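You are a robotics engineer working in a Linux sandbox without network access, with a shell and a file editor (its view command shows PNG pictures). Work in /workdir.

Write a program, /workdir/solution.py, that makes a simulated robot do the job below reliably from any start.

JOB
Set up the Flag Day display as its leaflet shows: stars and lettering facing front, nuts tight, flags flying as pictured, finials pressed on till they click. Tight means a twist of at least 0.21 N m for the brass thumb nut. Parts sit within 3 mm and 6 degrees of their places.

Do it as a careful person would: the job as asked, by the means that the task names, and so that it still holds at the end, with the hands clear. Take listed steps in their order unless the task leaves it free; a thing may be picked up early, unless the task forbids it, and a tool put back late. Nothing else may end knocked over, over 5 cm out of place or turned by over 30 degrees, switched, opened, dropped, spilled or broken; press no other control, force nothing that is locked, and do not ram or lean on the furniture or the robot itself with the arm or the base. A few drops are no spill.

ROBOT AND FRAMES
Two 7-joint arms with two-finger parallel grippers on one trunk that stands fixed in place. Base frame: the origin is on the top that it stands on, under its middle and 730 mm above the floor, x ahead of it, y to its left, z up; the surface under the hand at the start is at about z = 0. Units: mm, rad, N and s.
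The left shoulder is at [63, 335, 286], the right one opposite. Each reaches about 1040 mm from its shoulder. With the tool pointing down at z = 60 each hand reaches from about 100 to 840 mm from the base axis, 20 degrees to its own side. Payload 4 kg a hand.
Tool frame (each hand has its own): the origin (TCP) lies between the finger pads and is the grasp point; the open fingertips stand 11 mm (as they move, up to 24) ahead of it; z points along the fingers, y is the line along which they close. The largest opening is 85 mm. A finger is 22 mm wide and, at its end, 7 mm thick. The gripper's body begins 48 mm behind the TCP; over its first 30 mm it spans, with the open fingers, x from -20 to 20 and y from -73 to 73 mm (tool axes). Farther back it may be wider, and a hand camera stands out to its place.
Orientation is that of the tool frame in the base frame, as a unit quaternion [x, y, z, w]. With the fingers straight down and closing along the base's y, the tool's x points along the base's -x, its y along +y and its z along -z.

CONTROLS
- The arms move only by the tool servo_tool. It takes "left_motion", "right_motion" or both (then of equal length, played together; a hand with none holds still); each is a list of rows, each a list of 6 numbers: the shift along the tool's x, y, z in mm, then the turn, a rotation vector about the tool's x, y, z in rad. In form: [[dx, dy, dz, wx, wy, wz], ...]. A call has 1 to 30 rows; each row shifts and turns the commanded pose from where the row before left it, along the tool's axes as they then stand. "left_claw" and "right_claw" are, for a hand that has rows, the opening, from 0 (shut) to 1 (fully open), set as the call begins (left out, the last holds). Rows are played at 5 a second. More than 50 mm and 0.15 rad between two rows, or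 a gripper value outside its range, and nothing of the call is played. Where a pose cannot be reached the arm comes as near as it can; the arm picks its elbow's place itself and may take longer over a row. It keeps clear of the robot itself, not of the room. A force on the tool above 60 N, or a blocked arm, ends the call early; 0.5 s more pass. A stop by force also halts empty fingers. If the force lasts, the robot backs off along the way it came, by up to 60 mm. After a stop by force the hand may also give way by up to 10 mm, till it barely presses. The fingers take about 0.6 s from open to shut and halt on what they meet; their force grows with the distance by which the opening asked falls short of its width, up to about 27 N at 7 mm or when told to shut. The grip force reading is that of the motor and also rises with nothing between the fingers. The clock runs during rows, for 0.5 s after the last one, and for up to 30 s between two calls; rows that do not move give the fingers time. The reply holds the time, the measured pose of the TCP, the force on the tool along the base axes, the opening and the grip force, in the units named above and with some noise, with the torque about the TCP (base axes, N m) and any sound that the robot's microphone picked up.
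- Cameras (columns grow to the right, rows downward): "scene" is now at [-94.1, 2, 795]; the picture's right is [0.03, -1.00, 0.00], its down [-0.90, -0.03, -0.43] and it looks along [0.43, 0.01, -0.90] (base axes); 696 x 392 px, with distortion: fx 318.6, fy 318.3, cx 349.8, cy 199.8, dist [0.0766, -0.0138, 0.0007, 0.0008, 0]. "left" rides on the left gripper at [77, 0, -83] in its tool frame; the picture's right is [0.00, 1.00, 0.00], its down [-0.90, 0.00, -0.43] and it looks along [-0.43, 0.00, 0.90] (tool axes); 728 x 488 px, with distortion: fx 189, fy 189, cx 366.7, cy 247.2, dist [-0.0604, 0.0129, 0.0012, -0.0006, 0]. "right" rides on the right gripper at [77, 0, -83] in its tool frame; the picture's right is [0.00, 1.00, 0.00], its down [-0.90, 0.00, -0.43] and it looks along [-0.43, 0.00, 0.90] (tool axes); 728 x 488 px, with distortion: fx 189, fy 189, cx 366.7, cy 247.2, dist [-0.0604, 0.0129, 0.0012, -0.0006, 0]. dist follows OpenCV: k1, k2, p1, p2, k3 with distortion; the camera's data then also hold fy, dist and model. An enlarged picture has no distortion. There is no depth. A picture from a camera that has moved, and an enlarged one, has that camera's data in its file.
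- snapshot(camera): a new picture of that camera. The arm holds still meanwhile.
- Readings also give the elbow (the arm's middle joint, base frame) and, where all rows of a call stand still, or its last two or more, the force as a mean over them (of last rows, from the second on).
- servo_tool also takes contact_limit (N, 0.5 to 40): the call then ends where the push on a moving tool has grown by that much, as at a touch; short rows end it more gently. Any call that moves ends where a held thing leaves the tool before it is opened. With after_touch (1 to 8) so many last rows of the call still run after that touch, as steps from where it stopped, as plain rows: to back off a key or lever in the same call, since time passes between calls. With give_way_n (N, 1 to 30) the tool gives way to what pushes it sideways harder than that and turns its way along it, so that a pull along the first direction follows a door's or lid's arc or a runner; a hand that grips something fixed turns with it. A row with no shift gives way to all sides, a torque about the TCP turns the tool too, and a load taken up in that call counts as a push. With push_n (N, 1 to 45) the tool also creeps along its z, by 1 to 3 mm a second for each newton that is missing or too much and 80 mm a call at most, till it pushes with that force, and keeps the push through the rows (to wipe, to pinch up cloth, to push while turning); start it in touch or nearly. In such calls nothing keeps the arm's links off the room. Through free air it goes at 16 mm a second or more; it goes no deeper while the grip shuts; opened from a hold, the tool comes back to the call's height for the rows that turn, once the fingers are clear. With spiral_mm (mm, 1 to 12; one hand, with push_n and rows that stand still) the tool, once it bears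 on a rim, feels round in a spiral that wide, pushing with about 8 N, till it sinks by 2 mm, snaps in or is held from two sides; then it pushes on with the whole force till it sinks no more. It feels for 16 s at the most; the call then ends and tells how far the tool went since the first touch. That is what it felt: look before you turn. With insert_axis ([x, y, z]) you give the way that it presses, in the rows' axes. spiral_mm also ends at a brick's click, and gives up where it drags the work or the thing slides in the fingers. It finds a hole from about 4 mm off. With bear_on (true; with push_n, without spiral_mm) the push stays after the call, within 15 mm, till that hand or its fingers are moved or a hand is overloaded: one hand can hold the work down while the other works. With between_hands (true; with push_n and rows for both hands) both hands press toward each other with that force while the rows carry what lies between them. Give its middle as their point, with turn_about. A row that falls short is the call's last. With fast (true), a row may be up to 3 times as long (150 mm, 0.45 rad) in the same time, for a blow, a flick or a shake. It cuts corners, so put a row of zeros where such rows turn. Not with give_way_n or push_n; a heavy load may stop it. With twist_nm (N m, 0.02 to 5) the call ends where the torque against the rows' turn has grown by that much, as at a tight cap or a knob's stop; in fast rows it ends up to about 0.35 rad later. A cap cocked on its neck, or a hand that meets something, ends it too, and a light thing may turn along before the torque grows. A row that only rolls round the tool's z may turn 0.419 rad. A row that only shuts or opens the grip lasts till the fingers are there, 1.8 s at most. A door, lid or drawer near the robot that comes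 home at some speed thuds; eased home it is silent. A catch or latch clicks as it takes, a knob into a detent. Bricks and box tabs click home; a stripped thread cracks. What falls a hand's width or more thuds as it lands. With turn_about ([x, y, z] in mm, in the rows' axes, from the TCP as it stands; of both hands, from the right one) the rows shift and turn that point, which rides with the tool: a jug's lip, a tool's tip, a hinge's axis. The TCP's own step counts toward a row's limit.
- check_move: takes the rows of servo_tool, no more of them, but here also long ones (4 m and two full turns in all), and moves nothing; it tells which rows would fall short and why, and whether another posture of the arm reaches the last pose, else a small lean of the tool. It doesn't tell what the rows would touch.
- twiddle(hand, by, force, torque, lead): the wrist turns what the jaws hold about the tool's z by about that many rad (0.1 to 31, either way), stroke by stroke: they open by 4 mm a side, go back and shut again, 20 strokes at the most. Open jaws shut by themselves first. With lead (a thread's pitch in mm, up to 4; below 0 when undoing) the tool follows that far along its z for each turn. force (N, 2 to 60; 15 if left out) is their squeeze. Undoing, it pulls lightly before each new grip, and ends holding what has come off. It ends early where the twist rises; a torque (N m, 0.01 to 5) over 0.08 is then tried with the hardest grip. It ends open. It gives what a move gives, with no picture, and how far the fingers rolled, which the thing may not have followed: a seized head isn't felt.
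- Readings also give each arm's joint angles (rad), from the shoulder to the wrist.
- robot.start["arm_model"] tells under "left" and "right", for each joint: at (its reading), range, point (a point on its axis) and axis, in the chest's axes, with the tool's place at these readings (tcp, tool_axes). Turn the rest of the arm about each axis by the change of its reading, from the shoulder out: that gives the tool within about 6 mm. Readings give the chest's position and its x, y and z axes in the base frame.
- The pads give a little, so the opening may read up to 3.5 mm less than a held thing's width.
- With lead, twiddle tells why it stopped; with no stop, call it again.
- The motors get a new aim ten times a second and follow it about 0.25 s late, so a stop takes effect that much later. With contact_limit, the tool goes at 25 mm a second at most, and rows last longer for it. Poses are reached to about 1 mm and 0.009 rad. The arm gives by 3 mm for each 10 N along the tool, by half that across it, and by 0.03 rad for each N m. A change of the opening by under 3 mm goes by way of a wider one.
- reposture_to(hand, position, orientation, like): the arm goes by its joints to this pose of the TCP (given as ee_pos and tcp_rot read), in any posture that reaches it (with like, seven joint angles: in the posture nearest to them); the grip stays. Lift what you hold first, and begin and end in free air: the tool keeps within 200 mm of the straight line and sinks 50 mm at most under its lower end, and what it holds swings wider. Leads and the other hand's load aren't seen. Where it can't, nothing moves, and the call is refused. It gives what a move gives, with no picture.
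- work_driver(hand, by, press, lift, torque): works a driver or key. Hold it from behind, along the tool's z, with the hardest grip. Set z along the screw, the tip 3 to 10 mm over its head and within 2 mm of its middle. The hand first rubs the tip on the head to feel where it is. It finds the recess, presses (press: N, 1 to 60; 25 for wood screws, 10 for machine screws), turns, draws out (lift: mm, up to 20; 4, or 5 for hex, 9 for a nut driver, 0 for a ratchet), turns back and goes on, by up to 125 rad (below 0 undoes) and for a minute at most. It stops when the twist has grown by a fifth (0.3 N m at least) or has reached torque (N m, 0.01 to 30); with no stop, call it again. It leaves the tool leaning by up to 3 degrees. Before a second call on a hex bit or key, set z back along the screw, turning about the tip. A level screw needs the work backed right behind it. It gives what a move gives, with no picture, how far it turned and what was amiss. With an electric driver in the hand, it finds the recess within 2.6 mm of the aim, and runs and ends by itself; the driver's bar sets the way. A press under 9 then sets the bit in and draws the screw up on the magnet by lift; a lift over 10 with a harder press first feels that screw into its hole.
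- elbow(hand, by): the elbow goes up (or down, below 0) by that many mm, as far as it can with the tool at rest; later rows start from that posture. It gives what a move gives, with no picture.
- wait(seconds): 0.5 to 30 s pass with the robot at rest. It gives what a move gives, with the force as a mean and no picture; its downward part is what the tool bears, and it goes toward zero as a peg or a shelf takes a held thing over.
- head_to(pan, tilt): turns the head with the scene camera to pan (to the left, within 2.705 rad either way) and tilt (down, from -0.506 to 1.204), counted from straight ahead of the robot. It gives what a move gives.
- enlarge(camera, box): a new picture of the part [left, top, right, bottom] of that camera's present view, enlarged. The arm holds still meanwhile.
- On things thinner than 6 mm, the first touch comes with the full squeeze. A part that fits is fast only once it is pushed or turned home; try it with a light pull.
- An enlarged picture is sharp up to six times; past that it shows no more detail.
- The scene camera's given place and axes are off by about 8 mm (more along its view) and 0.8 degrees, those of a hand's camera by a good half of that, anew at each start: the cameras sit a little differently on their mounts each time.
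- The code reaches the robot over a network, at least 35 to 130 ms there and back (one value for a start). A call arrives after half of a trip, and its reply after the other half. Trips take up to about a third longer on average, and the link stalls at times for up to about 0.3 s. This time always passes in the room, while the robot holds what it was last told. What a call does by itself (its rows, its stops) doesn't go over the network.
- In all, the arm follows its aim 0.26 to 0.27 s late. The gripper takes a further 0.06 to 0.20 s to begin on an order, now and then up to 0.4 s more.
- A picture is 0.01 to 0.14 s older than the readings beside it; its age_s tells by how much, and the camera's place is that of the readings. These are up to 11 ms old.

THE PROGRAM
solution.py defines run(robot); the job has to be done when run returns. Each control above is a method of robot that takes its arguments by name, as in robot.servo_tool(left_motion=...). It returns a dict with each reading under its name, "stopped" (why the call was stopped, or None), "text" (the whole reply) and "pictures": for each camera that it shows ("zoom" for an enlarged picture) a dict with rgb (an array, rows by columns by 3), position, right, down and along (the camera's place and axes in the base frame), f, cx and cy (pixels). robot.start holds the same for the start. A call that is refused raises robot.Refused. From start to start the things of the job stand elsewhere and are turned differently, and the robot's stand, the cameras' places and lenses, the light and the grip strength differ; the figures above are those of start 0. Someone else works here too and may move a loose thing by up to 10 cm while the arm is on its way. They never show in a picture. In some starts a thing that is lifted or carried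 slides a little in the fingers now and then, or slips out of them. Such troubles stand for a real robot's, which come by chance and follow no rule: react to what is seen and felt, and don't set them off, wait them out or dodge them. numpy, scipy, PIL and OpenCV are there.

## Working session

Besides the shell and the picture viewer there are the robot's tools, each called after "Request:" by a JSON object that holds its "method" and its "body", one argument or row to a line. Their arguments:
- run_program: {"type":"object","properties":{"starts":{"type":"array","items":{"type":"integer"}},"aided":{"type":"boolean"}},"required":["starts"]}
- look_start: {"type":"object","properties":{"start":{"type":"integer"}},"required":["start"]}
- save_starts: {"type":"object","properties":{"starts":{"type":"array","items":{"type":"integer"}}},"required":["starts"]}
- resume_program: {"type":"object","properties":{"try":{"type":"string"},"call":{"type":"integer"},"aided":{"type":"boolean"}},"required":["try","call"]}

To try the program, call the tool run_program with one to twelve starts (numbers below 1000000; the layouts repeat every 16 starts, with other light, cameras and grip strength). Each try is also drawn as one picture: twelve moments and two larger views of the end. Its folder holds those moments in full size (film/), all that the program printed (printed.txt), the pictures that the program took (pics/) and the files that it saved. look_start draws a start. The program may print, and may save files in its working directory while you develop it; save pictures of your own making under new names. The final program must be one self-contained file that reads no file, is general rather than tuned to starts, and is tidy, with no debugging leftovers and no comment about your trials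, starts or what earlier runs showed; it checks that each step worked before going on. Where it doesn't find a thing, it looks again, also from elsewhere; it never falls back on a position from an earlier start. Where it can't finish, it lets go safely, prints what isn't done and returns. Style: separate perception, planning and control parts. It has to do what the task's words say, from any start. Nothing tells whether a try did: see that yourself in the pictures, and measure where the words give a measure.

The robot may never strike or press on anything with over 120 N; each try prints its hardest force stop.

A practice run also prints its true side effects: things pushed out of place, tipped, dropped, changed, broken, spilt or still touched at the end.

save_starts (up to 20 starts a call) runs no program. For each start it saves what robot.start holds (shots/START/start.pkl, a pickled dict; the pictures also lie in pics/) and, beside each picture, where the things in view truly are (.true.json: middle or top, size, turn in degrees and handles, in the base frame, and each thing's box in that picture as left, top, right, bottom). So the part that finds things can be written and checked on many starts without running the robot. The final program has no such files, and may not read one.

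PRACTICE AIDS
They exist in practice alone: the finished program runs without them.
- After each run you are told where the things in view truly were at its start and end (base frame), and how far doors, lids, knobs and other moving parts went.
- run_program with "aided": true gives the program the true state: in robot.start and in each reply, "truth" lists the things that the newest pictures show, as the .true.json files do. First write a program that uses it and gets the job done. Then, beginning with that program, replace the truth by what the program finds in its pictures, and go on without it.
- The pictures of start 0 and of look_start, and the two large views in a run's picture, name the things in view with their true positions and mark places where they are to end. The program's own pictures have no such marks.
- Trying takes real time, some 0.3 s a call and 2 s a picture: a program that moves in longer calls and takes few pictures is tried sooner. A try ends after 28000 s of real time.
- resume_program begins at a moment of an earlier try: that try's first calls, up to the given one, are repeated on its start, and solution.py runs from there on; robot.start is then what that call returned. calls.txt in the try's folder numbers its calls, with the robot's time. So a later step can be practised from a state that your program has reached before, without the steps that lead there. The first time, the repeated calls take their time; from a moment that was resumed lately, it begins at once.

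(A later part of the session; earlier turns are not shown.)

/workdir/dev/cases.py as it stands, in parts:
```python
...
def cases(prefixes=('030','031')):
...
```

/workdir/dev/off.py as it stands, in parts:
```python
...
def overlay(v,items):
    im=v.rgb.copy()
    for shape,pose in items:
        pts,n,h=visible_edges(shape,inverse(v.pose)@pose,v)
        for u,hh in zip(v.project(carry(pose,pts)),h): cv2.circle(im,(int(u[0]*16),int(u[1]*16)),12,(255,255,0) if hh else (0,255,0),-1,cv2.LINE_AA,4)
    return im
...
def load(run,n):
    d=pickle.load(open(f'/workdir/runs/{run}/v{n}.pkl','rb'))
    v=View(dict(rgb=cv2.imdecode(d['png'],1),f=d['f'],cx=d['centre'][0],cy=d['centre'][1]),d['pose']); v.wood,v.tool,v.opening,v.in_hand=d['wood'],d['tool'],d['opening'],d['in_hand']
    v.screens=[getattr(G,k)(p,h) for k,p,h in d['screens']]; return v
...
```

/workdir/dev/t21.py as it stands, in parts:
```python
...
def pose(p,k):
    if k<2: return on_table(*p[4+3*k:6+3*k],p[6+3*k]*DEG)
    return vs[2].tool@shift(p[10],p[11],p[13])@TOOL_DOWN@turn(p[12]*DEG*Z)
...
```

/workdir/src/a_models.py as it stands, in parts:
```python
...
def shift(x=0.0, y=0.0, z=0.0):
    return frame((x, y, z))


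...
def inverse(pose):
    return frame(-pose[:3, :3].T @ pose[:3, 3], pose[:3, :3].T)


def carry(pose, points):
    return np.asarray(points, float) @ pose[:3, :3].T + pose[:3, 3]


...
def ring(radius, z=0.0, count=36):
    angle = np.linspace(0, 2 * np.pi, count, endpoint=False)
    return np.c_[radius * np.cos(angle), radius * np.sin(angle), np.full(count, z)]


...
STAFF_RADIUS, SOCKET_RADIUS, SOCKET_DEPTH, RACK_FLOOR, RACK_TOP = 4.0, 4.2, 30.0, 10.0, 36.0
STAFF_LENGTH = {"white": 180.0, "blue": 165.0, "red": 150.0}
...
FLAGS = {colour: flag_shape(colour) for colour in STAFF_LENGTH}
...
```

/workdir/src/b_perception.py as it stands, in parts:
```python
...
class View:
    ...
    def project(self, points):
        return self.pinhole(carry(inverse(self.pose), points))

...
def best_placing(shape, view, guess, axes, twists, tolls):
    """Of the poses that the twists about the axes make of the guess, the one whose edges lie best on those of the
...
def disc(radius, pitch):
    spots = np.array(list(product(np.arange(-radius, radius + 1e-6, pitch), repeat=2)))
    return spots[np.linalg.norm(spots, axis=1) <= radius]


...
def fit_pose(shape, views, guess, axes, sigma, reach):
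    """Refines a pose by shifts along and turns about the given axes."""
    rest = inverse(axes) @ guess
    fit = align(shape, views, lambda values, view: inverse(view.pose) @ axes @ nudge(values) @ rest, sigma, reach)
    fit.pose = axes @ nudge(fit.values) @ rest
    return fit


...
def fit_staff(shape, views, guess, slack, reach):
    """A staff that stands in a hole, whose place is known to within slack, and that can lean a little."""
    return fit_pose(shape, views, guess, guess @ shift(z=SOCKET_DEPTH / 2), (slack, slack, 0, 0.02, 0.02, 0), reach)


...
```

```bash
cd /workdir && sed -n 1,330p src/e_job.py
```

```text
# ======================================================================================
# The job
# ======================================================================================

def around(pose, shape, margin):
    """The corners of the room that the shape takes in that pose, and a margin."""
    points = carry(pose, np.vstack([box.corners() for box in shape.boxes]))
    return np.vstack([points + margin * way for way in np.vstack([np.eye(3), -np.eye(3)])])


def square(centre, half, top=0.0):
    return block((centre[0] - half, centre[0] + half), (centre[1] - half, centre[1] + half), (0, top))


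def boxes_of(things):
    return [box for thing in things for box in thing.boxes()]


class Workplace:
    """The robot at its table: gets the hands about and keeps what is known of the room up to date."""

    def __init__(self, robot):
        self.link = Link(robot)
        self.head, self.hands = Head(self.link), {side: Hand(self.link, side) for side in ("left", "right")}
        self.hand = None        # the hand that is at work; the other one is parked
        columns = [hand.arm.boxes(hand.posture)[0] for hand in self.hands.values()]
        self.room = Room(columns, min(-430.0, self.hands["right"].rightmost() - 12))

    # ---- Getting about ----

    def obstacles(self, hand=None):
        other = next(other for other in self.hands.values() if other is not (hand or self.hand))
        return self.room.boxes() + other.arm.boxes(other.posture)

    def travel(self, goal, posture):
        self.hand.travel(goal, posture, self.obstacles())

    def park(self, hand):
        if np.abs(hand.posture - hand.arm.parked)[:6].max() > 0.1:
            hand.travel(hand.arm.forward(hand.arm.parked[None])[0][0], hand.arm.parked, self.obstacles(hand))

    def take_over(self, side):
        """Brings that hand into play."""
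        if self.hand is not self.hands[side]:
            if self.hand:
                self.park(self.hand)
            self.hand = self.hands[side]
        if not self.hand.calibrated:
            self.calibrate()

    def go_to_view(self, target, span, **wishes):
        if not self.hand.load:
            self.hand.set_fingers(FULL_OPENING)
        tool, posture, cost = best_viewpoint(self.hand.arm, target, span, self.hand.bulk(), self.obstacles(), **wishes)
        if not np.isfinite(cost):
            raise Setback("no place to look from")
        self.travel(tool, posture)

    # ---- Looking ----

    def look(self, points, screens=()):
        """A view from the working hand that knows what stands in the way."""
        fixed = TRUNK + [leaflet.boxes()[0] for leaflet in self.room.leaflets] + self.room.stands[:2]
        return self.hand.look(points, fixed + list(screens))

    def find_foot(self):
        """Finds the foot and the leaflets with the head's camera."""
        for pan in (-0.15, 0.3, -0.6):
            view = self.head.look(pan)
            leaflets = [Thing(LEAFLET, pose) for pose in find_leaflets(view)]
            view.screens = TRUNK + [box for hand in self.hands.values() for box in hand.arm.boxes(hand.posture)]
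            view.screens += [leaflet.boxes()[0] for leaflet in leaflets]
            fits = [fit for _, fit in find_on_table(view, [FOOT], lambda point: 100 < point[0] < 650)]
            if fits and leaflets:
                self.room.foot, self.room.leaflets = Thing(FOOT, max(fits, key=lambda fit: fit.count).pose), leaflets
                return
        raise Setback("the foot is not in sight")

    def calibrate(self):
        """Measures where the hand's camera really sits, and where the foot is, from views around the foot."""
        hand, foot, views = self.hand, self.room.foot, []
        span = max([260] + [box.corners()[:, 2].max() + 170 for box in boxes_of(self.room.mounted)])
        for offset, azimuth in ((0, -90), (-75, 180), (75, 180), (0, 90)):
            self.go_to_view(foot.pose[:3, 3] + offset * Y, span, azimuth=azimuth * DEG)
            if hand.camera.wood is None:
                hand.look()
            views.append(self.look(around(foot.pose, FOOT, 30), boxes_of(self.room.mounted)))
        guesses = [fit.pose for view in views[1:3] for _, fit in find_on_table(view, [FOOT])] if not self.room.mounted else []
        guess = min(guesses, key=lambda pose: distance(pose, foot.pose), default=foot.pose)
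        fit, mount = fit_mount(views, hand.mount, guess)
        for view in views:
            view.pose = view.tool @ mount
        pose = face_by_holes(FOOT, views, fit.pose) if not self.room.mounted else fit.pose
        if not fit.holds(0.6) or pose is None:
            raise Setback("the foot is not clear in the pictures")
        fit, hand.mount = fit_mount(views, mount, pose)
        trace("calibrated", fit.pose, fit)
        hand.calibrated = True
        self.room.move_foot(fit.pose)

    def refind_display(self):
        """Looks for the foot, with what is mounted on it, around where it was."""
        top = [thing for thing in [self.room.foot] + self.room.mounted if thing.shape in (FOOT, PLINTH, ARCH)][-1]
        raised = replace(top.shape, rests=[shift(z=top.pose[2, 3])])
        for azimuth in (180, 90, -90):
            self.go_to_view(top.pose[:3, 3], 420, azimuth=azimuth * DEG)
            screens = [box.moved(self.hand.held) for box in self.hand.load.boxes] if self.hand.load else []
            view = self.look(square(top.pose[:3, 3], 240), screens)
            for _, fit in find_on_table(view, [raised], lambda point: np.linalg.norm(point - top.pose[:3, 3]) < 170):
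                pose = min((fit.pose, fit.pose @ turn(np.pi * Z)), key=lambda option: angle_between(option, top.pose))
                return self.room.move_foot(pose @ inverse(top.pose) @ self.room.foot.pose)
        raise Setback("the display is not in sight")

    def on_free_table(self, point):
        behind = any(y > 0 and abs(x) < LEAFLET_HALF for x, y, _ in (carry(inverse(leaflet.pose), point) for leaflet in self.room.leaflets))
        near = 30 < point[0] < 720 and point[1] < self.room.foot.pose[1, 3] + 580
        return near and not behind and self.room.foot.boxes()[0].gaps(point) > 5

    def note(self, outline, fit, view):
        """Enters a loose part that was seen, or sharpens what is known of it."""
        shape, pose = PLAQUE if outline is PLAQUE_IN_HOLDER else outline, fit.pose
        if shape is ARCH:
            pose = face_by_holes(ARCH, [view], pose)
        if outline is PLAQUE_IN_HOLDER:
            pose = face_by_lettering([view], pose) if fit.holds(0.85, 0.6) and fit.count > 22 else None
        same = [thing for thing in self.room.known(shape) if distance(thing.pose, fit.pose) < 12]
        if pose is not None and all(thing.certainty < fit.score for thing in same):
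            self.room.loose = [thing for thing in self.room.loose if thing not in same] + [Thing(shape, pose, fit.score, outline)]
            if outline is PLAQUE_IN_HOLDER:
                self.room.add_stand(HOLDER.moved(pose @ shift(z=-HOLDER_FLOOR)))

    def scan(self, centre, azimuth=None):
        """Looks at the table around that spot and notes the loose parts on it."""
        self.go_to_view(centre * (1, 1, 0), 330, azimuth=azimuth)
        view = self.look(square(centre, 170), boxes_of(self.room.mounted))
        for outlines in ([PLINTH], [ARCH], [NUT, FINIAL], [PLAQUE_IN_HOLDER]):
            if self.room.missing(PLAQUE if outlines[0] is PLAQUE_IN_HOLDER else outlines[-1], self.room.mounted):
                for outline, fit in find_on_table(view, outlines, self.on_free_table):
                    trace("seen", outline.name, fit.pose, fit)
                    self.note(outline, fit, view)

    def scan_rack(self):
        centre, views = self.room.foot.pose[:3, 3] - 270 * Y, []
        for dx in (90, -90):
            self.go_to_view(centre + (dx, 110, 100), 300, azimuth=-90 * DEG)
            views.append(self.look(square(centre, 190, 190), boxes_of(self.room.mounted)))
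        rack, votes = find_rack(views, np.arange(60, 620, 2.0), np.arange(centre[1] - 220, centre[1] + 150, 2.0), RACK_ORDER)
        trace("rack", rack, votes)
        if votes.max() < 0.3:
            raise Setback("no flag is seen in the rack")
        self.room.loose = [thing for thing in self.room.loose if thing.shape not in FLAGS.values()]
        self.room.loose += [Thing(FLAGS[colour], rack @ rack_slot(k)) for k, colour in enumerate(RACK_ORDER) if votes[k] > 0.3]
        self.room.add_stand(RACK.moved(rack))
        beyond = RACK.moved(rack).corners()[:, 1].min() - BANNER_LENGTH
        edge = find_table_edge(views, np.arange(beyond - 250, beyond, 2.0))
        trace("edge", edge, beyond)
        self.room.right_limit = min(self.room.right_limit, beyond - 30 if edge is None else edge + 5)

    def search(self, shapes, near, most=None):
        """Scans the table from that spot outwards, and from two sides, till all parts of these shapes are known."""
        foot = self.room.foot.pose[:3, 3]
        spots = [np.array([x, foot[1] + dy, 0.0]) for x, dy in product((190, 420), (-220, -20, 180, 380))]
        spots = [near] + sorted(spots, key=lambda spot: np.linalg.norm(spot - near))
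        for azimuth, spot in list(product((None, 90 * DEG), spots))[:most]:
            if any(self.room.missing(shape, self.room.things()) for shape in shapes):
                with suppress(Setback):
                    self.scan(spot, azimuth)

    def survey(self):
        for hand in self.hands.values():
            self.park(hand)
        self.find_foot()
        self.take_over("right")
        foot = self.room.foot.pose[:3, 3]
        for dx, dy in ((110, 0), (-130, 0), (-40, 250)):
            self.scan(foot + (dx, dy, 0))
        self.scan_rack()
        self.search((PLINTH, ARCH, NUT, PLAQUE, FINIAL), foot + (-100, 100, 0), most=6)
        for thing in self.room.things():
            trace(thing.shape.name, thing.pose, thing.certainty)

    def look_again(self, shape, near):
        """Looks for a missing part: near that spot, and everywhere if there is no other one to go on with."""
        if shape in FLAGS.values():
            self.scan_rack()
        else:
            self.search([shape], near, most=2 if self.room.known(shape) else None)

    def sight_flag(self, flag):
        """Where a mounted flag really is and how its banner flies; None if it is not there."""
        banner, normal = flag.boxes()[1].pose[:3, 3], self.room.foot.pose[:3, 1]
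        for attempt in range(3):
            if attempt or not self.hand.sees(flag.boxes()[1].corners(), normal):
                self.go_to_view(banner, 190 + 40 * attempt, across=normal, azimuth=(None, 90 * DEG, -90 * DEG)[attempt])
            view = self.look(around(flag.pose, flag.shape, 15), boxes_of(thing for thing in self.room.mounted if thing is not flag))
            fit = fit_pose(flag.shape, [view], flag.pose, flag.pose @ shift(z=SOCKET_DEPTH / 2), (0.4, 0.4, 3, 0.02, 0.02, 0), 6)
            if abs(fit.values[2]) < 3:
                fit = fit_staff(flag.shape, [view], flag.pose, 0.4, 6)
            pose, agreement = find_banner(flag.shape, view, fit.pose)
            trace("flag", fit, inverse(flag.pose) @ pose, agreement, show=(view, flag.shape, fit.pose))
            if fit.holds(0.4) and agreement > 0.45:
                return pose
        return None


class Handling:
    """Takes one part, in the working hand, from where it lies to the seat of its step."""

    def __init__(self, place, step):
        self.place, self.room, self.hand = place, place.room, place.hand
        self.step, self.shape = step, step.shape
        self.like = np.eye(4)       # how the part is to be turned in its seat, among the turns that are alike
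        self.source = None          # the part as it lay
        self.taken_at = None        # the tool's pose when it took the part
        self.way_out = Z            # the way the hand came in

    def goal(self):
        return self.step.goal() @ self.like

    def offset(self):
        """Where the held part is, in the frame of its seat."""
        return inverse(self.goal()) @ self.hand.held

    def tool_for(self, offset):
        return self.goal() @ offset @ inverse(self.hand.in_hand)

    # ---- Taking and letting go ----

    def fetch(self, plan):
        hand, thing = self.hand, plan.thing
        hand.set_fingers(self.step.width + self.step.play)
        self.place.travel(plan.pick.hover, plan.pick.posture)
        self.room.loose.remove(thing)
        view = self.place.look(around(thing.pose, self.shape, 12), boxes_of(self.room.mounted))
        if self.shape in FLAGS.values() and upright(thing.pose):
            view.screens += self.room.stands + thing.boxes()[1:]
            fit, needed = fit_staff(self.shape, [view], plan.pick.part, 3, 6), 0.4
        else:
            fit, needed = fit_on_table(thing.outline or self.shape, [view], plan.pick.part, 8), 0.62
        trace("pick", self.step.name, plan.pick.part, fit, show=(view, self.shape, fit.pose))
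        if not fit.holds(needed) or distance(fit.pose, thing.pose) > 8:
            raise Setback(f"the part for the {self.step.name} is not where it was")
        goal, self.way_out = fit.pose @ plan.grip, unit(plan.pick.hover[:3, 3] - (plan.pick.part @ plan.grip)[:3, 3])
        hand.feel_towards(goal, 6.0)
        if distance(hand.tool, goal) > 4:
            raise Setback(f"the fingers met something on their way to the part for the {self.step.name}")
        hand.squeeze()
        if not hand.holds(self.step.width):
            raise Setback(f"the fingers missed the part for the {self.step.name}")
        self.source, self.taken_at = replace(thing, pose=fit.pose), hand.tool
        hand.load, hand.in_hand = self.shape, frame((inverse(hand.tool) @ goal)[:3, 3] * (1, 0, 1)) @ inverse(plan.grip)
        hand.move_by(self.source.way_out(), 10.0)

    def let_go(self):
        self.hand.set_fingers(max(self.step.width, self.hand.opening) + 5)
        self.hand.load = None
        self.hand.move_by(HOVER * self.way_out)

    def put_back(self):
        """Sets the held part down where it was taken from."""
        depth = np.linalg.norm(self.source.way_out()) - 14
        back = Handling(self.place, replace(self.step, base=None, seat=self.source.pose, entry=depth))
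        back.hover()
        if depth:
            back.enter(np.eye(4), 4.0)
        self.hand.feel_towards(back.tool_for(shift(z=-8)), 4.0, 1.5)
        back.let_go()
        self.room.loose.append(self.source)

    # ---- Measuring ----

    def measure_grip(self, slide=2.0):
        """Measures how the part sits in the fingers; slide is how far it may have slid along its own z.
        Returns how far that is from what was thought."""
        hand, shape, before = self.hand, self.shape, self.hand.held
        if not hand.holds(self.step.width):
            raise Setback(f"the {self.step.name} slipped out of the fingers")
        pads, screens = carry(hand.tool, (fingertip(self.step.width) - 8) * Z), boxes_of(self.room.mounted)
        if shape in FLAGS.values():
            screens, slide = screens + [Box.spanning((-12, 12), (-6, 6), (-20, 24)).moved(hand.tool)], min(slide, 0.5)
        view = self.place.look(around(before, shape, 8), screens)
        fit = fit_held(shape, view, view.tool @ hand.in_hand, pads, slide, 0.06)
        trace("in hand", fit, show=(view, shape, fit.pose))
        if abs(fit.values[2]) < 1.8 and abs(fit.values[4]) < 0.06:
            firm = fit_held(shape, view, view.tool @ hand.in_hand, pads, 0.1, 0.02)
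            trace("firm", firm)
            fit = firm if firm.support > fit.support - 0.1 else fit
        if not (fit.holds(0.55) or fit.holds(0.4, 0.1)):
            view = self.place.look(around(before, shape, 0.4 * np.ptp(around(before, shape, 20), axis=0).max()), screens)
            fit = search_held(shape, view, view.tool @ hand.in_hand, pads, slide)
            trace("searched in hand", inverse(before) @ fit.pose, fit, show=(view, shape, fit.pose))
        if not fit.holds(0.4):
            raise Setback(f"the {self.step.name} is not seen in the fingers")
        hand.in_hand = inverse(view.tool) @ fit.pose
        return np.linalg.norm(around(hand.held, shape, 0) - around(before, shape, 0), axis=1).max()

    def measure_base(self):
        """Measures the part that this one goes on, in the same pose of the hand. Returns whether it is there."""
        if not self.step.base:
            return True
        base = self.step.base.thing
        screens = [box.moved(self.hand.held) for box in self.shape.boxes]
        screens += boxes_of(thing for thing in self.room.mounted if thing is not base and (base.shape is FOOT or thing.shape is not PLINTH))
        if base.shape in FLAGS.values():
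            view = self.place.look(carry(self.goal(), block((-25, 25), (-25, 25), (-60, 30))), screens + base.boxes()[1:])
            fit = fit_staff(base.shape, [view], base.pose, 0.4, 6)
        else:
            view = self.place.look(around(base.pose, base.shape, 10), screens)
            fit = fit_pose(base.shape, [view], base.pose, base.pose, (1, 1, 0, 0, 0, 0.01), 4)
        trace("base", fit, show=(view, base.shape, fit.pose))
        if fit.holds(0.45) and base.shape is FOOT:
            self.room.move_foot(fit.pose)
        elif fit.holds(0.45):
            base.pose = fit.pose
        return fit.holds(0.45)

    def hover(self, tried=None):
        """Brings the held part over its seat, and measures both there."""
        for _ in range(4):
            reach = plan_hover(self.hand.arm, self.step, inverse(self.hand.in_hand), self.place.obstacles(), tried)
            self.like, self.way_out = inverse(self.step.goal()) @ reach.part, self.step.goal()[:3, 2]
            self.place.travel(reach.hover, reach.posture)
            if self.measure_grip() > 9:
                continue
            if self.taken_at is not None and self.shape in FLAGS.values():
                self.source.pose, self.taken_at = self.taken_at @ self.hand.in_hand, None
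            if self.measure_base():
                return
```

```bash
cd /workdir && sed -n 331,640p src/e_job.py
```

```text
            self.place.refind_display()
        raise Setback(f"the {self.step.name} cannot be brought over its seat")

    # ---- Seating ----

    def enter(self, stance, depth, rounds=(2, 8, 14)):
        """Feels the held part, in that pose relative to its seat, into the seat's mouth and that much deeper.
        rounds tells how many spots are tried from one measuring to the next."""
        hand, mouth = self.hand, self.step.entry

        def tool_at(height):
            return self.tool_for(stance @ shift(*search.aim, height))

        for number, pecks in enumerate(rounds):
            if number:
                hand.move_by(10 * self.way_out)
                self.measure_grip(0.4)
                self.measure_base()
            search = HoleSearch()
            hand.feel_towards(tool_at(mouth + 3), 4.0)
            for peck in range(pecks):
                top = tool_at((inverse(stance) @ self.offset())[2, 3] + 1.5 * (peck > 0))
                rows = rows_between(hand.aim, top, 3.0) + [STILL] + rows_between(top, tool_at(mouth - depth - 2.5), 0.8)
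                hand.play(rows[:29] + [STILL], contact_limit=3.0)
                *spot, height = (inverse(stance) @ self.offset())[:3, 3]
                trace("enter", search.aim, inverse(stance) @ self.offset())
                if not hand.holds(self.step.width):
                    raise Setback(f"the {self.step.name} slipped out of the fingers")
                if height < mouth - depth:
                    hand.in_hand = hand.in_hand @ shift(*-(spot + search.aim) / 2)
                    return
                search.missed_at(np.array(spot))
            if abs(mouth - height) > 0.9:
                hand.in_hand = hand.in_hand @ shift(z=mouth - height)
        raise Setback(f"the {self.step.name} does not go in")

    def touch_off(self):
        """Touches the top of the stud beside the nut's bore, which tells how far the nut stands out of the fingers."""
        hand, mouth, beside = self.hand, self.step.entry, frame(4 * self.hand.tool[:3, 1])
        hand.feel_towards(beside @ self.tool_for(shift(z=mouth + 4)), 3.0)
        if not hand.feel_towards(beside @ self.tool_for(shift(z=mouth - 6)), 2.5, 0.8)["stopped"]:
            raise Setback(f"the stud for the {self.step.name} is not felt")
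        trace("touch off", self.offset())
        hand.in_hand = hand.in_hand @ shift(z=mouth - self.offset()[2, 3])
        hand.move_by(4 * self.way_out)
        self.measure_grip(0.1)

    def slide_home(self):
        for _ in range(4):
            if self.offset()[2, 3] > 6:
                self.hand.feel_towards(self.tool_for(shift(z=3)), 6.0, 2.5)
            touched = self.hand.feel_towards(self.tool_for(shift(z=min(self.offset()[2, 3], 0) - 5)), 4.0, 0.8)["stopped"]
            trace("home", self.offset())
            if touched and self.offset()[2, 3] < 2.5:
                return
            if self.offset()[2, 3] < -8:
                break
        if not touched or self.offset()[2, 3] > 9:
            raise Setback(f"the {self.step.name} does not come home")

    def slot_in(self):
        """Sets the plaque in with its held end first, and draws that end against the end of the slot."""
        hand, end = self.hand, np.sign(inverse(self.hand.in_hand)[0, 3]) * X

        def slanted(inset, height, angle):
            return frame((PLAQUE_HALF - inset) * end + height * Z) @ turn(angle * np.cross(Z, end)) @ frame(-PLAQUE_HALF * end)

        self.enter(slanted(6, 0, 6 * DEG), 4.0)
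        for height, angle in ((5, 6 * DEG), (1, 0.0)):
            inset = PLAQUE_HALF - carry(inverse(self.goal()) @ hand.aim @ hand.in_hand, PLAQUE_HALF * end) @ end
            hand.feel_towards(self.tool_for(slanted(inset + 0.5, height, angle)), 4.0, 1.0)
            hand.feel_towards(frame((inset + 5) * self.goal()[:3, :3] @ end) @ hand.aim, 2.5, 0.8)
            trace("drawn", self.offset())

    def press_on(self):
        """Presses the finial on till it clicks: as it is held, and if it slides in the fingers, on its point."""
        hand, clicks = self.hand, self.place.link.clicks
        for depth, force in ((5.5, 11.0), (9.0, 7.0)):
            hand.feel_towards(self.tool_for(shift(z=-depth)), force, 0.8)
            trace("pressed", force, self.offset())
            if self.place.link.clicks > clicks:
                return
        hand.set_fingers(self.step.width + 5)
        hand.load = None
        for force in (16.0, 26.0):
            tips, over = hand.aim @ shift(z=fingertip(4)), self.goal() @ shift(z=FINIAL_HEIGHT + 12)
            hand.glide(frame(over[:3, 3] - tips[:3, 3]) @ hand.aim, 10.0)
            hand.set_fingers(4.0)
            hand.feel_towards(frame(-26 * self.way_out) @ hand.aim, force, 0.9)
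            if self.place.link.clicks > clicks:
                return hand.move_by(12 * self.way_out)
        raise Setback(f"the {self.step.name} does not click")

    def screw_down(self):
        """Turns the nut, which is held on the start of its thread, stroke by stroke till it is tight."""
        hand, width, goal, lead = self.hand, self.step.width, self.goal(), THREAD_PITCH / (2 * np.pi)
        back, forth = free_roll(hand.arm, hand.posture, hand_balls(width + 9) + (0, 0, -3, 0), self.place.obstacles())
        trace("roll", back, forth)
        if forth - back < 0.7:
            raise Setback(f"no room to turn the {self.step.name}")
        first = [self.tool_for(shift(z=THREAD_LENGTH - 0.5 - lead * roll) @ turn(-roll * Z))
                 for roll in np.arange(0, min(forth, 3.0) + 0.01, 0.13)]
        hand.play(rows_through([hand.aim] + first))
        turned = roll = 0.13 * (len(first) - 1)
        hand.load, seated = None, False
        for _ in range(int(75 / (forth - back)) + 3):
            height = 0.0 if seated else max(THREAD_LENGTH - lead * turned, 0.0)
            start = goal @ shift(z=height) @ turn(-back * Z) @ grip_at(2.3, 0, 0, 0, width).tool
            there = hand.aim @ turn((back - roll) * Z)
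            hand.play([STILL] * 2 + rolling_rows(back - roll) + rows_between(there, start, 5.0), width + 8)
            if seated:
                hand.squeeze()
                twists = []
                for _ in range(int(min(2.4, forth - back) / 0.15)):
                    hand.play(rolling_rows(0.15), 0.0)
                    twists.append(-hand.reading("torque") @ hand.tool[:3, 2])
                trace("twists", np.array(twists))
                if max(twists) > TIGHT:
                    return
                roll, seated = back + 0.15 * len(twists), False
            else:
                reply = hand.play([STILL] * 3 + rolling_rows(forth - back, min(height, lead * (forth - back))), 0.0, twist_nm=0.16)
                roll = back + (-heading(inverse(goal @ turn(-back * Z)) @ hand.tool @ TOOL_DOWN) + 0.3) % (2 * np.pi) - 0.3
                turned, seated = turned + roll - back, bool(reply["stopped"])
                trace("stroke", turned, hand.posture, hand.reading("elbow"))
                if not hand.holds(width):
                    raise Setback(f"the {self.step.name} is not on its stud")
        raise Setback(f"the {self.step.name} does not get tight")

    def insert(self):
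        if self.shape is PLAQUE:
            self.slot_in()
        elif self.shape is NUT:
            self.touch_off()
            self.enter(np.eye(4), 1.3)
            self.screw_down()
        elif self.shape is FINIAL:
            self.enter(np.eye(4), 3.0, rounds=(2, 2, 3))
            self.press_on()
        else:
            self.enter(np.eye(4), 6.0)
            self.slide_home()

    def turn_flag(self, plan, angle):
        """Turns a flag in its socket by its finial."""
        hand, finial = self.hand, plan.pick.part
        self.way_out = finial[:3, 2]
        hand.set_fingers(self.step.width + self.step.play)
        self.place.travel(plan.pick.hover, plan.pick.posture)
        if not hand.feel_towards(finial @ plan.grip, 3.0)["stopped"]:
            hand.squeeze()
        if hand.holds(self.step.width):
            hand.glide(finial @ turn(angle * Z) @ plan.grip, 1.0)
        self.let_go()

    def back_out(self):
        """Draws the held part out of its seat, if it is in or near it."""
        x, y, height = self.offset()[:3, 3]
        if np.hypot(x, y) < 25 and -30 < height < self.step.entry + 15:
            self.hand.feel_towards(frame((self.step.entry + 20 - height) * self.way_out) @ self.hand.aim, 10.0)

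    def seat(self):
        for attempt in range(4):
            try:
                self.hover(self.goal() if attempt else None)
                checkpoint(self.place, step=self.step, like=self.like)
                return self.insert()
            except Setback as setback:
                trace("setback while seating:", setback)
                if not self.hand.load or not self.hand.holds(self.step.width):
                    raise
                self.back_out()
        raise Setback(f"the {self.step.name} cannot be seated")

    def inspect(self):
        """Checks that the part sits in its place, and enters it as mounted; or else, if it is there at all, as loose."""
        goal = self.goal()
        if self.shape in FLAGS.values():
            self.room.mounted.append(thing := Thing(self.shape, sagged(goal, SOCKET_DEPTH / 2)))
            try:
                pose = self.place.sight_flag(thing)
            finally:
                self.room.mounted.remove(thing)
        elif self.shape is FINIAL:
            pose = goal
        else:
            screens = boxes_of(thing for thing in [self.room.foot] + self.room.mounted if self.shape is not PLINTH)
            view = self.place.look(around(goal, self.shape, 12), screens)
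            sigma = (2, 0.3, 6, 0.02, 0.08, 0) if self.shape is PLAQUE else (0.6, 0.6, 4, 0.02, 0.02, 0.2 * (self.shape is NUT))
            fit = fit_pose(self.shape, [view], goal, goal, sigma, 6)
            trace("inspect", self.step.name, goal, fit, show=(view, self.shape, fit.pose))
            pose = fit.pose if fit.holds(0.3) else None
        true_state(self.place, self.step)
        if pose is None:
            raise Setback(f"the {self.step.name} is not seen in its place")
        askew = (inverse(goal) @ pose)[2, 3] > 2.8 or goal[:3, 2] @ pose[:3, 2] < np.cos(4.5 * DEG)
        if askew and self.shape is not NUT and not self.step.retaken:
            trace("MISPLACED", inverse(goal) @ pose)
            self.step.retaken = True
            self.room.loose.append(Thing(self.shape, pose, np.inf))
            raise Setback(f"the {self.step.name} sits askew")
        self.step.thing = Thing(self.shape, pose if self.shape in FLAGS.values() else goal)
        self.room.mounted.append(self.step.thing)

    def break_off(self):
        """After a setback: frees the hand, and returns the spot near which the part should be."""
        hand = self.hand
        if hand.load and hand.holds(self.step.width):
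            self.put_back()
        else:
            hand.load = None
            hand.set_fingers(max(self.step.width, hand.opening) + 5)
            hand.feel_towards(frame(40 * self.way_out) @ hand.aim, 10.0)
        return hand.tool[:3, 3] * (1, 1, 0)


class Job:
    """Goes through the leaflet's steps, and tries again after setbacks."""
    SETBACKS = 6        # in a row

    def __init__(self, robot):
        self.place = Workplace(robot)
        self.foot, self.stages = leaflet_steps()
        self.handling = None
        self.last_spot = None       # where a part was last missed

    def persist(self, action):
        for remaining in reversed(range(self.SETBACKS)):
            try:
                return action()
            except Setback as setback:
                trace("SETBACK", setback)
                if self.handling:
                    handling, self.handling = self.handling, None
                    self.last_spot = handling.break_off()
                if not remaining:
                    raise

    def do_one_of(self, steps):
        place, room, shape = self.place, self.place.room, steps[0].shape
        checkpoint(place)
        if room.missing(shape, room.things()) and (self.last_spot is not None or not room.known(shape)):
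            place.look_again(shape, room.foot.pose[:3, 3] if self.last_spot is None else self.last_spot)
        self.last_spot = None
        if not room.known(shape):
            raise DeadEnd(f"no part for the {steps[0].name} is to be found")
        plan = plan_stage([hand.arm for hand in place.hands.values()], self.tolls(), steps, room.known(shape)[:len(steps)], room)
        trace("plan", plan.step.name, plan.arm.side, plan.cost, plan.grip)
        place.take_over(plan.arm.side)
        self.handling = Handling(place, plan.step)
        self.handling.fetch(plan)
        self.handling.seat()
        self.handling.let_go()
        self.handling.inspect()
        self.handling = None

    def do_all(self):
        if self.foot.thing is None:
            self.persist(self.place.survey)
            self.foot.thing = self.place.room.foot
        for steps in self.stages:
            while todo := [step for step in steps if step.thing is None]:
                self.persist(lambda: self.do_one_of(todo))
        checkpoint(self.place)
        for _ in range(4):
            if not any([self.persist(lambda: self.straighten(finial)) for finial in self.stages[-1]]):
                return
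        raise Setback("the flags do not stay straight")

    def straighten(self, finial):
        """Looks how the flag under that finial flies and, if need be, turns it. Returns whether it had to."""
        place, flag = self.place, finial.base
        pose = place.sight_flag(flag.thing)
        if pose is None:
            raise Setback(f"the {flag.name} is not seen")
        flag.thing.pose = pose
        finial.thing.pose, twist = finial.goal(), flag.twist()
        trace("twist", flag.name, twist / DEG)
        true_state(place, flag)
        if abs(twist) < STRAIGHT:
            return False
        plan = plan_regrip([hand.arm for hand in place.hands.values()], self.tolls(), finial, place.room)
        place.take_over(plan.arm.side)
        self.handling = Handling(place, finial)
        self.handling.turn_flag(plan, -twist)
        self.handling, flag.thing.pose = None, pose @ turn(-twist * Z)
        return True

    def tolls(self):
        """What it costs to bring each hand into play."""
        return {side: 0.0 if hand is self.place.hand else 0.25 if hand.calibrated else 0.5 for side, hand in self.place.hands.items()}

    def undone(self):
        return [step.name for steps in self.stages for step in steps if step.thing is None]


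def run(robot):
    job = Job(robot)
    try:
        job.do_all()
    except (Setback, DeadEnd) as reason:
        trace('STOPPED', reason)
        print(f"Stopped, because {reason}. Not done: {', '.join(job.undone()) or 'the last check'}.")
    if job.place.hand and not job.place.hand.load:
        with suppress(Setback):
            job.place.park(job.place.hand)
```

```bash
cd /workdir/dev && cat ed.py off.py cases.py t33.py sum.sh build.sh t24.py; ls ../runs | tail -20; nproc
```

```text
import os; os.chdir('/workdir')
def sub(path, old, new):
    s=open(path).read(); assert old in s, (path, old[:70]); open(path,'w').write(s.replace(old,new))
def cut(path, start, end, new):
    s=open(path).read(); i=s.index(start); j=s.index(end,i) if end else len(s); open(path,'w').write(s[:i]+new+s[j:])
A,B,C,D,J=[f'src/{n}.py' for n in ('a_models','b_perception','c_planning','d_control','e_job')]
TAIL='dev/tail.py'
import sys,pickle,glob,time,types
G=types.ModuleType('G'); sys.modules['G']=G
exec(compile(''.join(open(f).read() for f in sorted(glob.glob('/workdir/src/[a-e]_*.py'))),'src','exec'),G.__dict__)
from G import *
from mont import mont
np.set_printoptions(precision=2,suppress=True,linewidth=200)
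def overlay(v,items):
    im=v.rgb.copy()
    for shape,pose in items:
        pts,n,h=visible_edges(shape,inverse(v.pose)@pose,v)
        for u,hh in zip(v.project(carry(pose,pts)),h): cv2.circle(im,(int(u[0]*16),int(u[1]*16)),12,(255,255,0) if hh else (0,255,0),-1,cv2.LINE_AA,4)
    return im
def show(T): return '(%.2f %.2f %.2f yaw %.2f tilt %.2f)'%(*T[:3,3],heading(T)/DEG,np.arccos(min(1,abs(T[2,2])))/DEG)
G.trace=lambda *a,**k: None
G.checkpoint=G.trace
def load(run,n):
    d=pickle.load(open(f'/workdir/runs/{run}/v{n}.pkl','rb'))
    v=View(dict(rgb=cv2.imdecode(d['png'],1),f=d['f'],cx=d['centre'][0],cy=d['centre'][1]),d['pose']); v.wood,v.tool,v.opening,v.in_hand=d['wood'],d['tool'],d['opening'],d['in_hand']
    v.screens=[getattr(G,k)(p,h) for k,p,h in d['screens']]; return v
import json
def pic(path):
    d=json.load(open(path+'.json')); d['rgb']=cv2.imread(path+'.png')[:,:,::-1]; return d
from off import *
import re,os
from scipy.spatial.transform import Rotation as Rot
def pose_of(s):
    v=[float(x) for x in s.replace('|',' ').split()]; return frame(v[:3],Rot.from_euler('xyz',np.array(v[3:])*DEG).as_matrix())
def cases(prefixes=('030','031')):
    out=[]
    for d in sorted(d for p in prefixes for d in glob.glob(f'/workdir/runs/{p}_*')):
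        run=d.split('/')[-1]; foot,stages=leaflet_steps(); steps={s.name:s for st in stages for s in st}; cal={}; n=0; side='right'; step=None; first={}
        for l in open(d+'/log.txt'):
            if m:=re.match(r"(\d+) enlar \{'(\w+)'",l): n=int(m[1]); side=m[2]
            elif m:=re.match(r'\* calibrated <(.*?)>',l): cal[side]=pose_of(m[1])
            elif m:=re.match(r'\* plan (.*) (left|right) [\d.]+ <(.*?)>',l): step=steps[m[1]]; grip=pose_of(m[3]); first={}
            elif m:=re.match(r'\* (in hand|base|pick|inspect|flag) ',l):
                if step is None: continue
                k=first[m[1]]=first.get(m[1],-1)+1
                foot.thing=Thing(FOOT,cal[side])
                for s in steps.values():
                    g=s.goal(); s.thing=Thing(s.shape,sagged(g,15) if s.shape in FLAGS.values() else g)
                pm=re.search(r'<(.*?)>',l)
                out.append(types.SimpleNamespace(run=run,n=n,kind=m[1],k=k,step=step,side=side,base=step.base.thing.pose,goal=step.thing.pose,line=l,pose=pm and pose_of(pm[1]),grip=grip,
                    sup=float(re.search(r'sup ([\d.]+)',l)[1]),name='%s:%d %s'%(run[1:].replace('_start','/'),n,step.name.replace('finial of the','F'))))
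    return out
if __name__=='__main__':
    from collections import Counter
    print(Counter((c.kind,c.step.shape.name,c.k==0) for c in cases()))
from cases import *
C=[c for c in cases() if c.kind=='base' and c.step.base.shape is FOOT and c.k<3]
res=[]
for c in C:
    v=load(c.run,c.n); sp=disc(3,.25); tw=np.c_[sp,np.zeros((len(sp),4))]
    p=best_placing(FOOT,v,c.base,c.base,tw,0.01*(sp**2).sum(1)); f=fit_pose(FOOT,[v],p,p,(.5,.5,0,0,0,.003),0)
    g=fit_pose(FOOT,[v],c.base,c.base,(1,1,0,0,0,.01),4)
    bad=[fit_pose(FOOT,[v],q:=best_placing(FOOT,v,b:=c.base@shift(*o),b,tw,0.01*(sp**2).sum(1)),q,(.5,.5,0,0,0,.003),0).support for o in ((15,10),(-20,-30),(40,-8))]
    print('%-24s old %.2f new'%(c.name,c.sup),(inverse(c.base)@p)[:2,3],(inverse(c.base)@f.pose)[:2,3],'%.2f/%.2f n%d'%(f.support,f.weakest,f.count),'| plain',g.values[:2],'%.2f'%g.support,'| moved',np.round(bad,2))
#!/bin/bash
# sum.sh RUNPREFIX : a short account of each try
for d in /workdir/runs/$1_*; do echo "== $(basename $d) $(tail -1 $d/log.txt)"
awk '/^[0-9]+ /{n=$1} /^\* plan /{if(p)printf "%s:%d ",p,k; p=substr($0,8); sub(/ <.*/,"",p); gsub(/finial of the/,"F",p); gsub(/ flag/,"",p); gsub(/left/,"l",p); gsub(/right/,"r",p); gsub(/ /,"_",p); k=0} /^\* enter/{k++} /SETBACK|setback|STOPPED|MISPLACED|REFUSED|Error|heard=(thud|[^s])|searched in hand/{m=substr($0,1,110); sub(/searched in hand.*/,"searched",m); sub(/setback while seating/,"sb",m); sub(/REFUSED.*/,"REFUSED",m); if(m!=last && ++c<14) printf "\n !%s[%s] %s ", n, p, m; last=m} /^\* twist /{printf "t%s ", $NF} END{printf "%s:%d\n",p,k}' $d/log.txt; done
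#!/bin/bash
# build.sh [state.pkl [experiment.py]]
cd /workdir; cat src/[a-e]_*.py dev/tail.py > solution.py
[ -n "$1" ] && echo "RESUME = '/workdir/runs/$1'" >> solution.py
[ -n "$2" ] && cat dev/$2 >> solution.py
python3 -m py_compile solution.py && echo built
from off import *
import re
src=open('/workdir/dev/tail.py').read()
exec(src[src.index('_SHAPES ='):src.index('def _short')].replace('_pickle','pickle'),G.__dict__); G.pickle=pickle
class R: pass
def restore(run,n):
    r=R(); r.start={}; r.Refused=Exception
    return G._restore(r,f'/workdir/runs/{run}/state_{n}.pkl')
if __name__=='__main__':
    job,_,_=restore('026_start0',222); hand=job.hand
    steps=[s for s in job.stages[6] if s.thing is None]; things=[t for t in job.room.loose if t.shape is steps[0].shape]
    plan=plan_stage([h.arm for h in job.hands.values()],{'left':.5,'right':0},steps,things,job.room)
    job.room.loose.remove(plan.thing); ih=inverse(plan.grip); boxes=job.obstacles(hand)
    reach=seat_reaches(hand.arm,plan.step,[plan.grip],boxes)[0]
    start=shift(z=36)@plan.pick.part@plan.grip; q=hand.arm.solve(start[None],plan.pick.posture[2])[0][0]
    bulk=carried_bulk(plan.step.shape,ih,8)
    route=plan_route(hand.arm,start,q,reach.hover,reach.posture,bulk,boxes); print(route)
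    for a,b in zip(route,route[1:]):
        for s in np.linspace(0,1,9):
            p=a+s*(b-a); T=hand.arm.forward(p[None])[0][0]; pts=carry(T@ih,plan.step.shape.balls[:,:3])
            print('%.2f'%s,T[:3,3].round(),'tip',(T@ih)[:3,3].round(),'staff dir',(T@ih)[:3,2],[round(float(bx.gaps(pts).min())) for bx in hand.arm.boxes(p)[:3]], round(min(bx.gaps(pts).min() for bx in boxes)))
023_start0
024_start0
025_start0
026_start0
027_start0
028_start0
029_start0
029_start16
029_start19
029_start23
029_start3
029_start7
030_start1
030_start2
030_start4
030_start5
031_start11
031_start15
031_start35
031_start6
2
```

```bash
cd /workdir/dev && cat > t34.py <<'EOF'
from cases import *
def fit_staff2(shape,view,guess,lean,span):
    axes=guess@shift(z=SOCKET_DEPTH/2); arm=STAFF_LENGTH[shape.colour]-SOCKET_DEPTH/2
    spots=disc(span,0.3); tw=np.zeros((len(spots),6)); tw[:,3:5]=spots/arm
    start=best_placing(shape,view,guess,axes,tw,0.02*(spots**2).sum(1)/(lean*arm)**2)
    fit=fit_pose(shape,[view],start,start@shift(z=SOCKET_DEPTH/2),(0.4,0.4,0,0.003,0.003,0),0)
    return start,fit
if __name__=='__main__':
    C=[c for c in cases(('029','030','031')) if c.kind=='base' and c.step.base.shape in FLAGS.values() and c.k<2]
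    ims=[]
    for c in C:
        v=load(c.run,c.n); sh=c.step.base.shape; top=shift(z=STAFF_LENGTH[sh.colour])
        t=time.time(); s,f=fit_staff2(sh,v,c.base,{'red':.008,'blue':.012,'white':.02}[sh.colour],9); t=time.time()-t
        g=fit_staff(sh,[v],c.base,.4,6); rel=lambda p:(inverse(c.base@top)@p@top)[:2,3]
        print('%-30s old %.2f'%(c.name,c.sup),rel(s),rel(f.pose),'%.2f n%d'%(f.support,f.count),f.spread[:2],'| plain',rel(g.pose),'%.2f'%g.support,'%.1fs'%t)
        im=overlay(v,[(sh,f.pose)]); u=v.project(carry(f.pose@top,(0,0,0))).astype(int); im=np.pad(im,((110,110),(110,110),(0,0)))[u[1]:u[1]+220,u[0]:u[0]+220]; ims.append(im)
    ims+=[ims[0]*0]*(-len(ims)%7)
    cv2.imwrite('/tmp/a.png',np.vstack([np.hstack(ims[i:i+7]) for i in range(0,len(ims),7)])[:,:,::-1])
EOF
python3 t34.py
```

```text
Traceback (most recent call last):
  File "/workdir/dev/t34.py", line 9, in <module>
    C=[c for c in cases(('029','030','031')) if c.kind=='base' and c.step.base.shape in FLAGS.values() and c.k<2]
                  ~~~~~^^^^^^^^^^^^^^^^^^^^^
  File "/workdir/dev/cases.py", line 10, in cases
    for l in open(d+'/log.txt'):
             ~~~~^^^^^^^^^^^^^^
FileNotFoundError: [Errno 2] No such file or directory: '/workdir/runs/029_start0/log.txt'
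```

```bash
cd /workdir/dev && sed -i "s/cases(('029','030','031'))/cases()/" t34.py && python3 t34.py
```

```text
30/1:314 F left red flag       old 0.98 [ 0.  -1.5] [-0.03 -1.44] 0.95 n122 [0.1  0.28] | plain [-0.06 -1.33] 0.95 0.1s
30/1:332 F right red flag      old 0.83 [-0.3  1.5] [-0.3   1.58] 0.75 n36 [0.09 0.29] | plain [-0.3  2. ] 0.94 0.1s
30/1:350 F left blue flag      old 0.95 [ 0.3 -2.7] [ 0.42 -2.67] 0.89 n90 [0.07 0.3 ] | plain [ 0.39 -4.94] 0.97 0.1s
30/1:369 F right blue flag     old 0.92 [-0.6  0. ] [-0.45  0.05] 0.85 n47 [0.09 0.3 ] | plain [-0.41  0.56] 0.98 0.1s
30/1:387 F white flag          old 0.99 [-0.9 -0. ] [-0.75  0.38] 0.99 n98 [0.07 0.31] | plain [-0.74  0.44] 0.99 0.1s
30/5:378 F right red flag      old 0.90 [-0.6 -3. ] [-0.49 -3.16] 0.98 n60 [0.11 0.27] | plain [-0.38 -3.23] 0.93 0.1s
30/5:397 F left blue flag      old 0.97 [ 0.3 -0.3] [ 0.27 -0.15] 0.96 n96 [0.08 0.3 ] | plain [ 0.24 -0.15] 0.95 0.1s
30/5:415 F right blue flag     old 0.87 [-0.3 -0.3] [-0.57 -0.15] 0.82 n50 [0.11 0.3 ] | plain [-0.55 -0.45] 0.73 0.1s
30/5:434 F white flag          old 0.97 [-0.6 -0.9] [-0.56 -1.01] 0.96 n111 [0.1  0.31] | plain [-0.56 -1.1 ] 0.94 0.1s
30/5:440 F white flag          old 0.96 [-0.9 -1.8] [-0.86 -2.03] 0.89 n86 [0.12 0.4 ] | plain [-0.6 -5.4] 0.96 0.1s
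31/11:341 F right red flag     old 0.83 [0.3 1.2] [0.21 1.11] 0.92 n107 [0.07 0.28] | plain [0.21 1.15] 0.97 0.1s
31/11:347 F right red flag     old 0.84 [0.  0.6] [-0.06  0.69] 0.96 n107 [0.07 0.28] | plain [-0.07  0.7 ] 0.97 0.1s
31/11:401 F right red flag     old 0.84 [0.3 1.2] [0.1  1.33] 0.98 n110 [0.07 0.28] | plain [0.14 2.4 ] 0.91 0.1s
31/11:407 F right red flag     old 0.85 [0.3 1.2] [0.43 1.43] 0.98 n109 [0.07 0.28] | plain [0.41 1.43] 0.99 0.1s
31/11:498 F right red flag     old 0.92 [0.  4.5] [-0.64  4.68] 0.92 n98 [0.28 0.1 ] | plain [-0.78  4.64] 0.92 0.1s
31/11:504 F right red flag     old 0.84 [-0.6  3.9] [-0.94  3.98] 0.84 n108 [0.29 0.07] | plain [-0.72  4.06] 0.80 0.1s
31/11:535 F right red flag     old 0.00 [1.2 0.9] [1.15 1.5 ] 1.00 n63 [0.12 0.28] | plain [0.18 4.51] 1.00 0.1s
31/11:542 F right red flag     old 0.00 [1.2 0.3] [1.02 0.26] 0.98 n62 [0.12 0.28] | plain [0.64 1.6 ] 0.98 0.1s
31/11:660 F right red flag     old 0.34 [ 0.6 -0.3] [ 0.46 -0.26] 0.98 n58 [0.11 0.29] | plain [ 0.43 -0.25] 0.98 0.1s
31/11:667 F right red flag     old 0.00 [1.2 0.3] [1.21 0.44] 1.00 n31 [0.24 0.39] | plain [0.76 1.97] 1.00 0.0s
```

View /tmp/a.png

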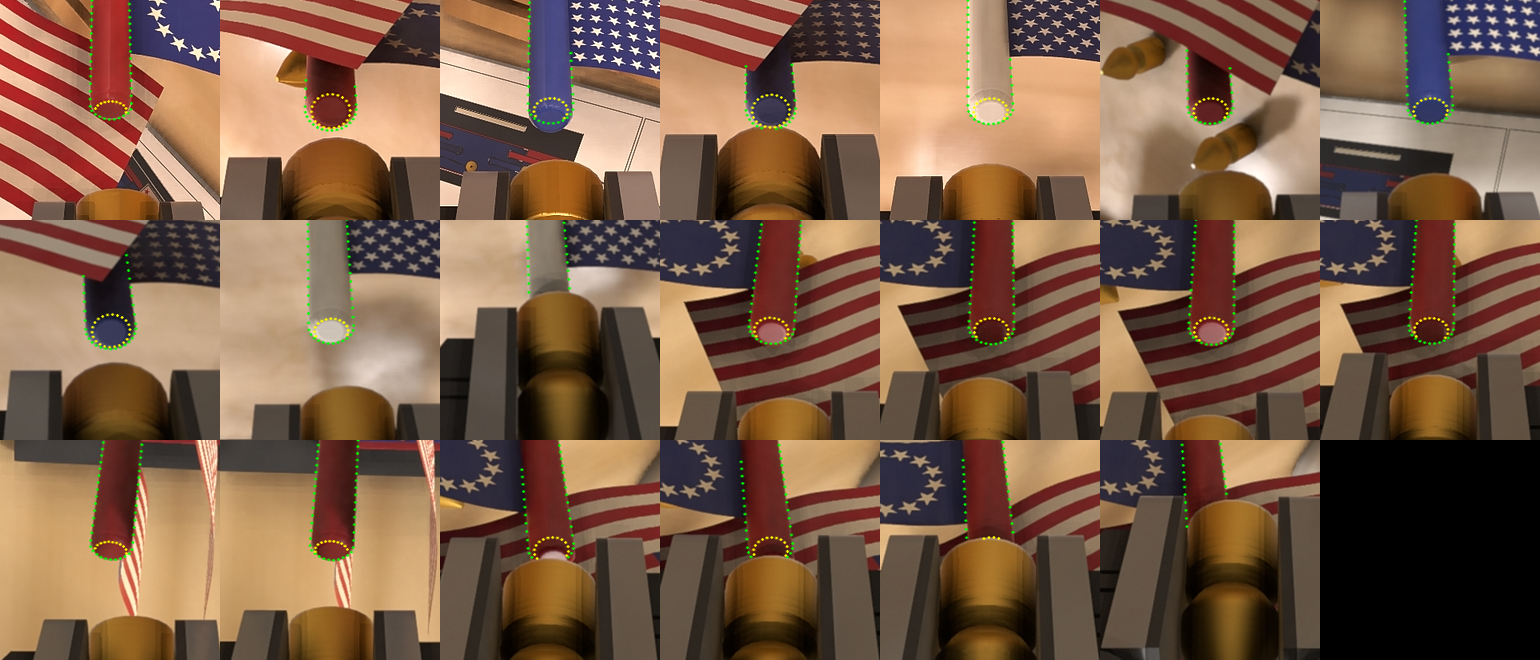

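```bash
cd /workdir/dev && cat > t35.py <<'EOF'
from t34 import *
C=[c for c in cases() if c.kind=='base' and c.step.base.shape in FLAGS.values() and c.k<2]
ims=[]
for k in (0,1,2,4,7,8,10,14):
    c=C[k]; v=load(c.run,c.n); sh=c.step.base.shape; L=STAFF_LENGTH[sh.colour]
    s,f=fit_staff2(sh,v,c.base,{'red':.008,'blue':.012,'white':.02}[sh.colour],9)
    u=v.project(carry(f.pose,(0,0,L))).astype(int); o=u-(40,45); im=cv2.resize(v.rgb[o[1]:o[1]+80,o[0]:o[0]+80],None,fx=5,fy=5,interpolation=cv2.INTER_CUBIC)
    im=np.clip(255*(im/255.)**0.7,0,255).astype(np.uint8)
    for r,z,col in ((2.5,L,(255,255,0)),(4,L-1.5,(0,255,0))):
        for p in (v.project(carry(f.pose,ring(r,z,24)))-o+.5)*5: cv2.circle(im,(int(p[0]),int(p[1])),1,col,-1)
    ims.append(im)
cv2.imwrite('/tmp/a.png',np.vstack([np.hstack(ims[i:i+4]) for i in range(0,len(ims),4)])[:,:,::-1])
EOF
python3 t35.py
```

```text
(no output)
```

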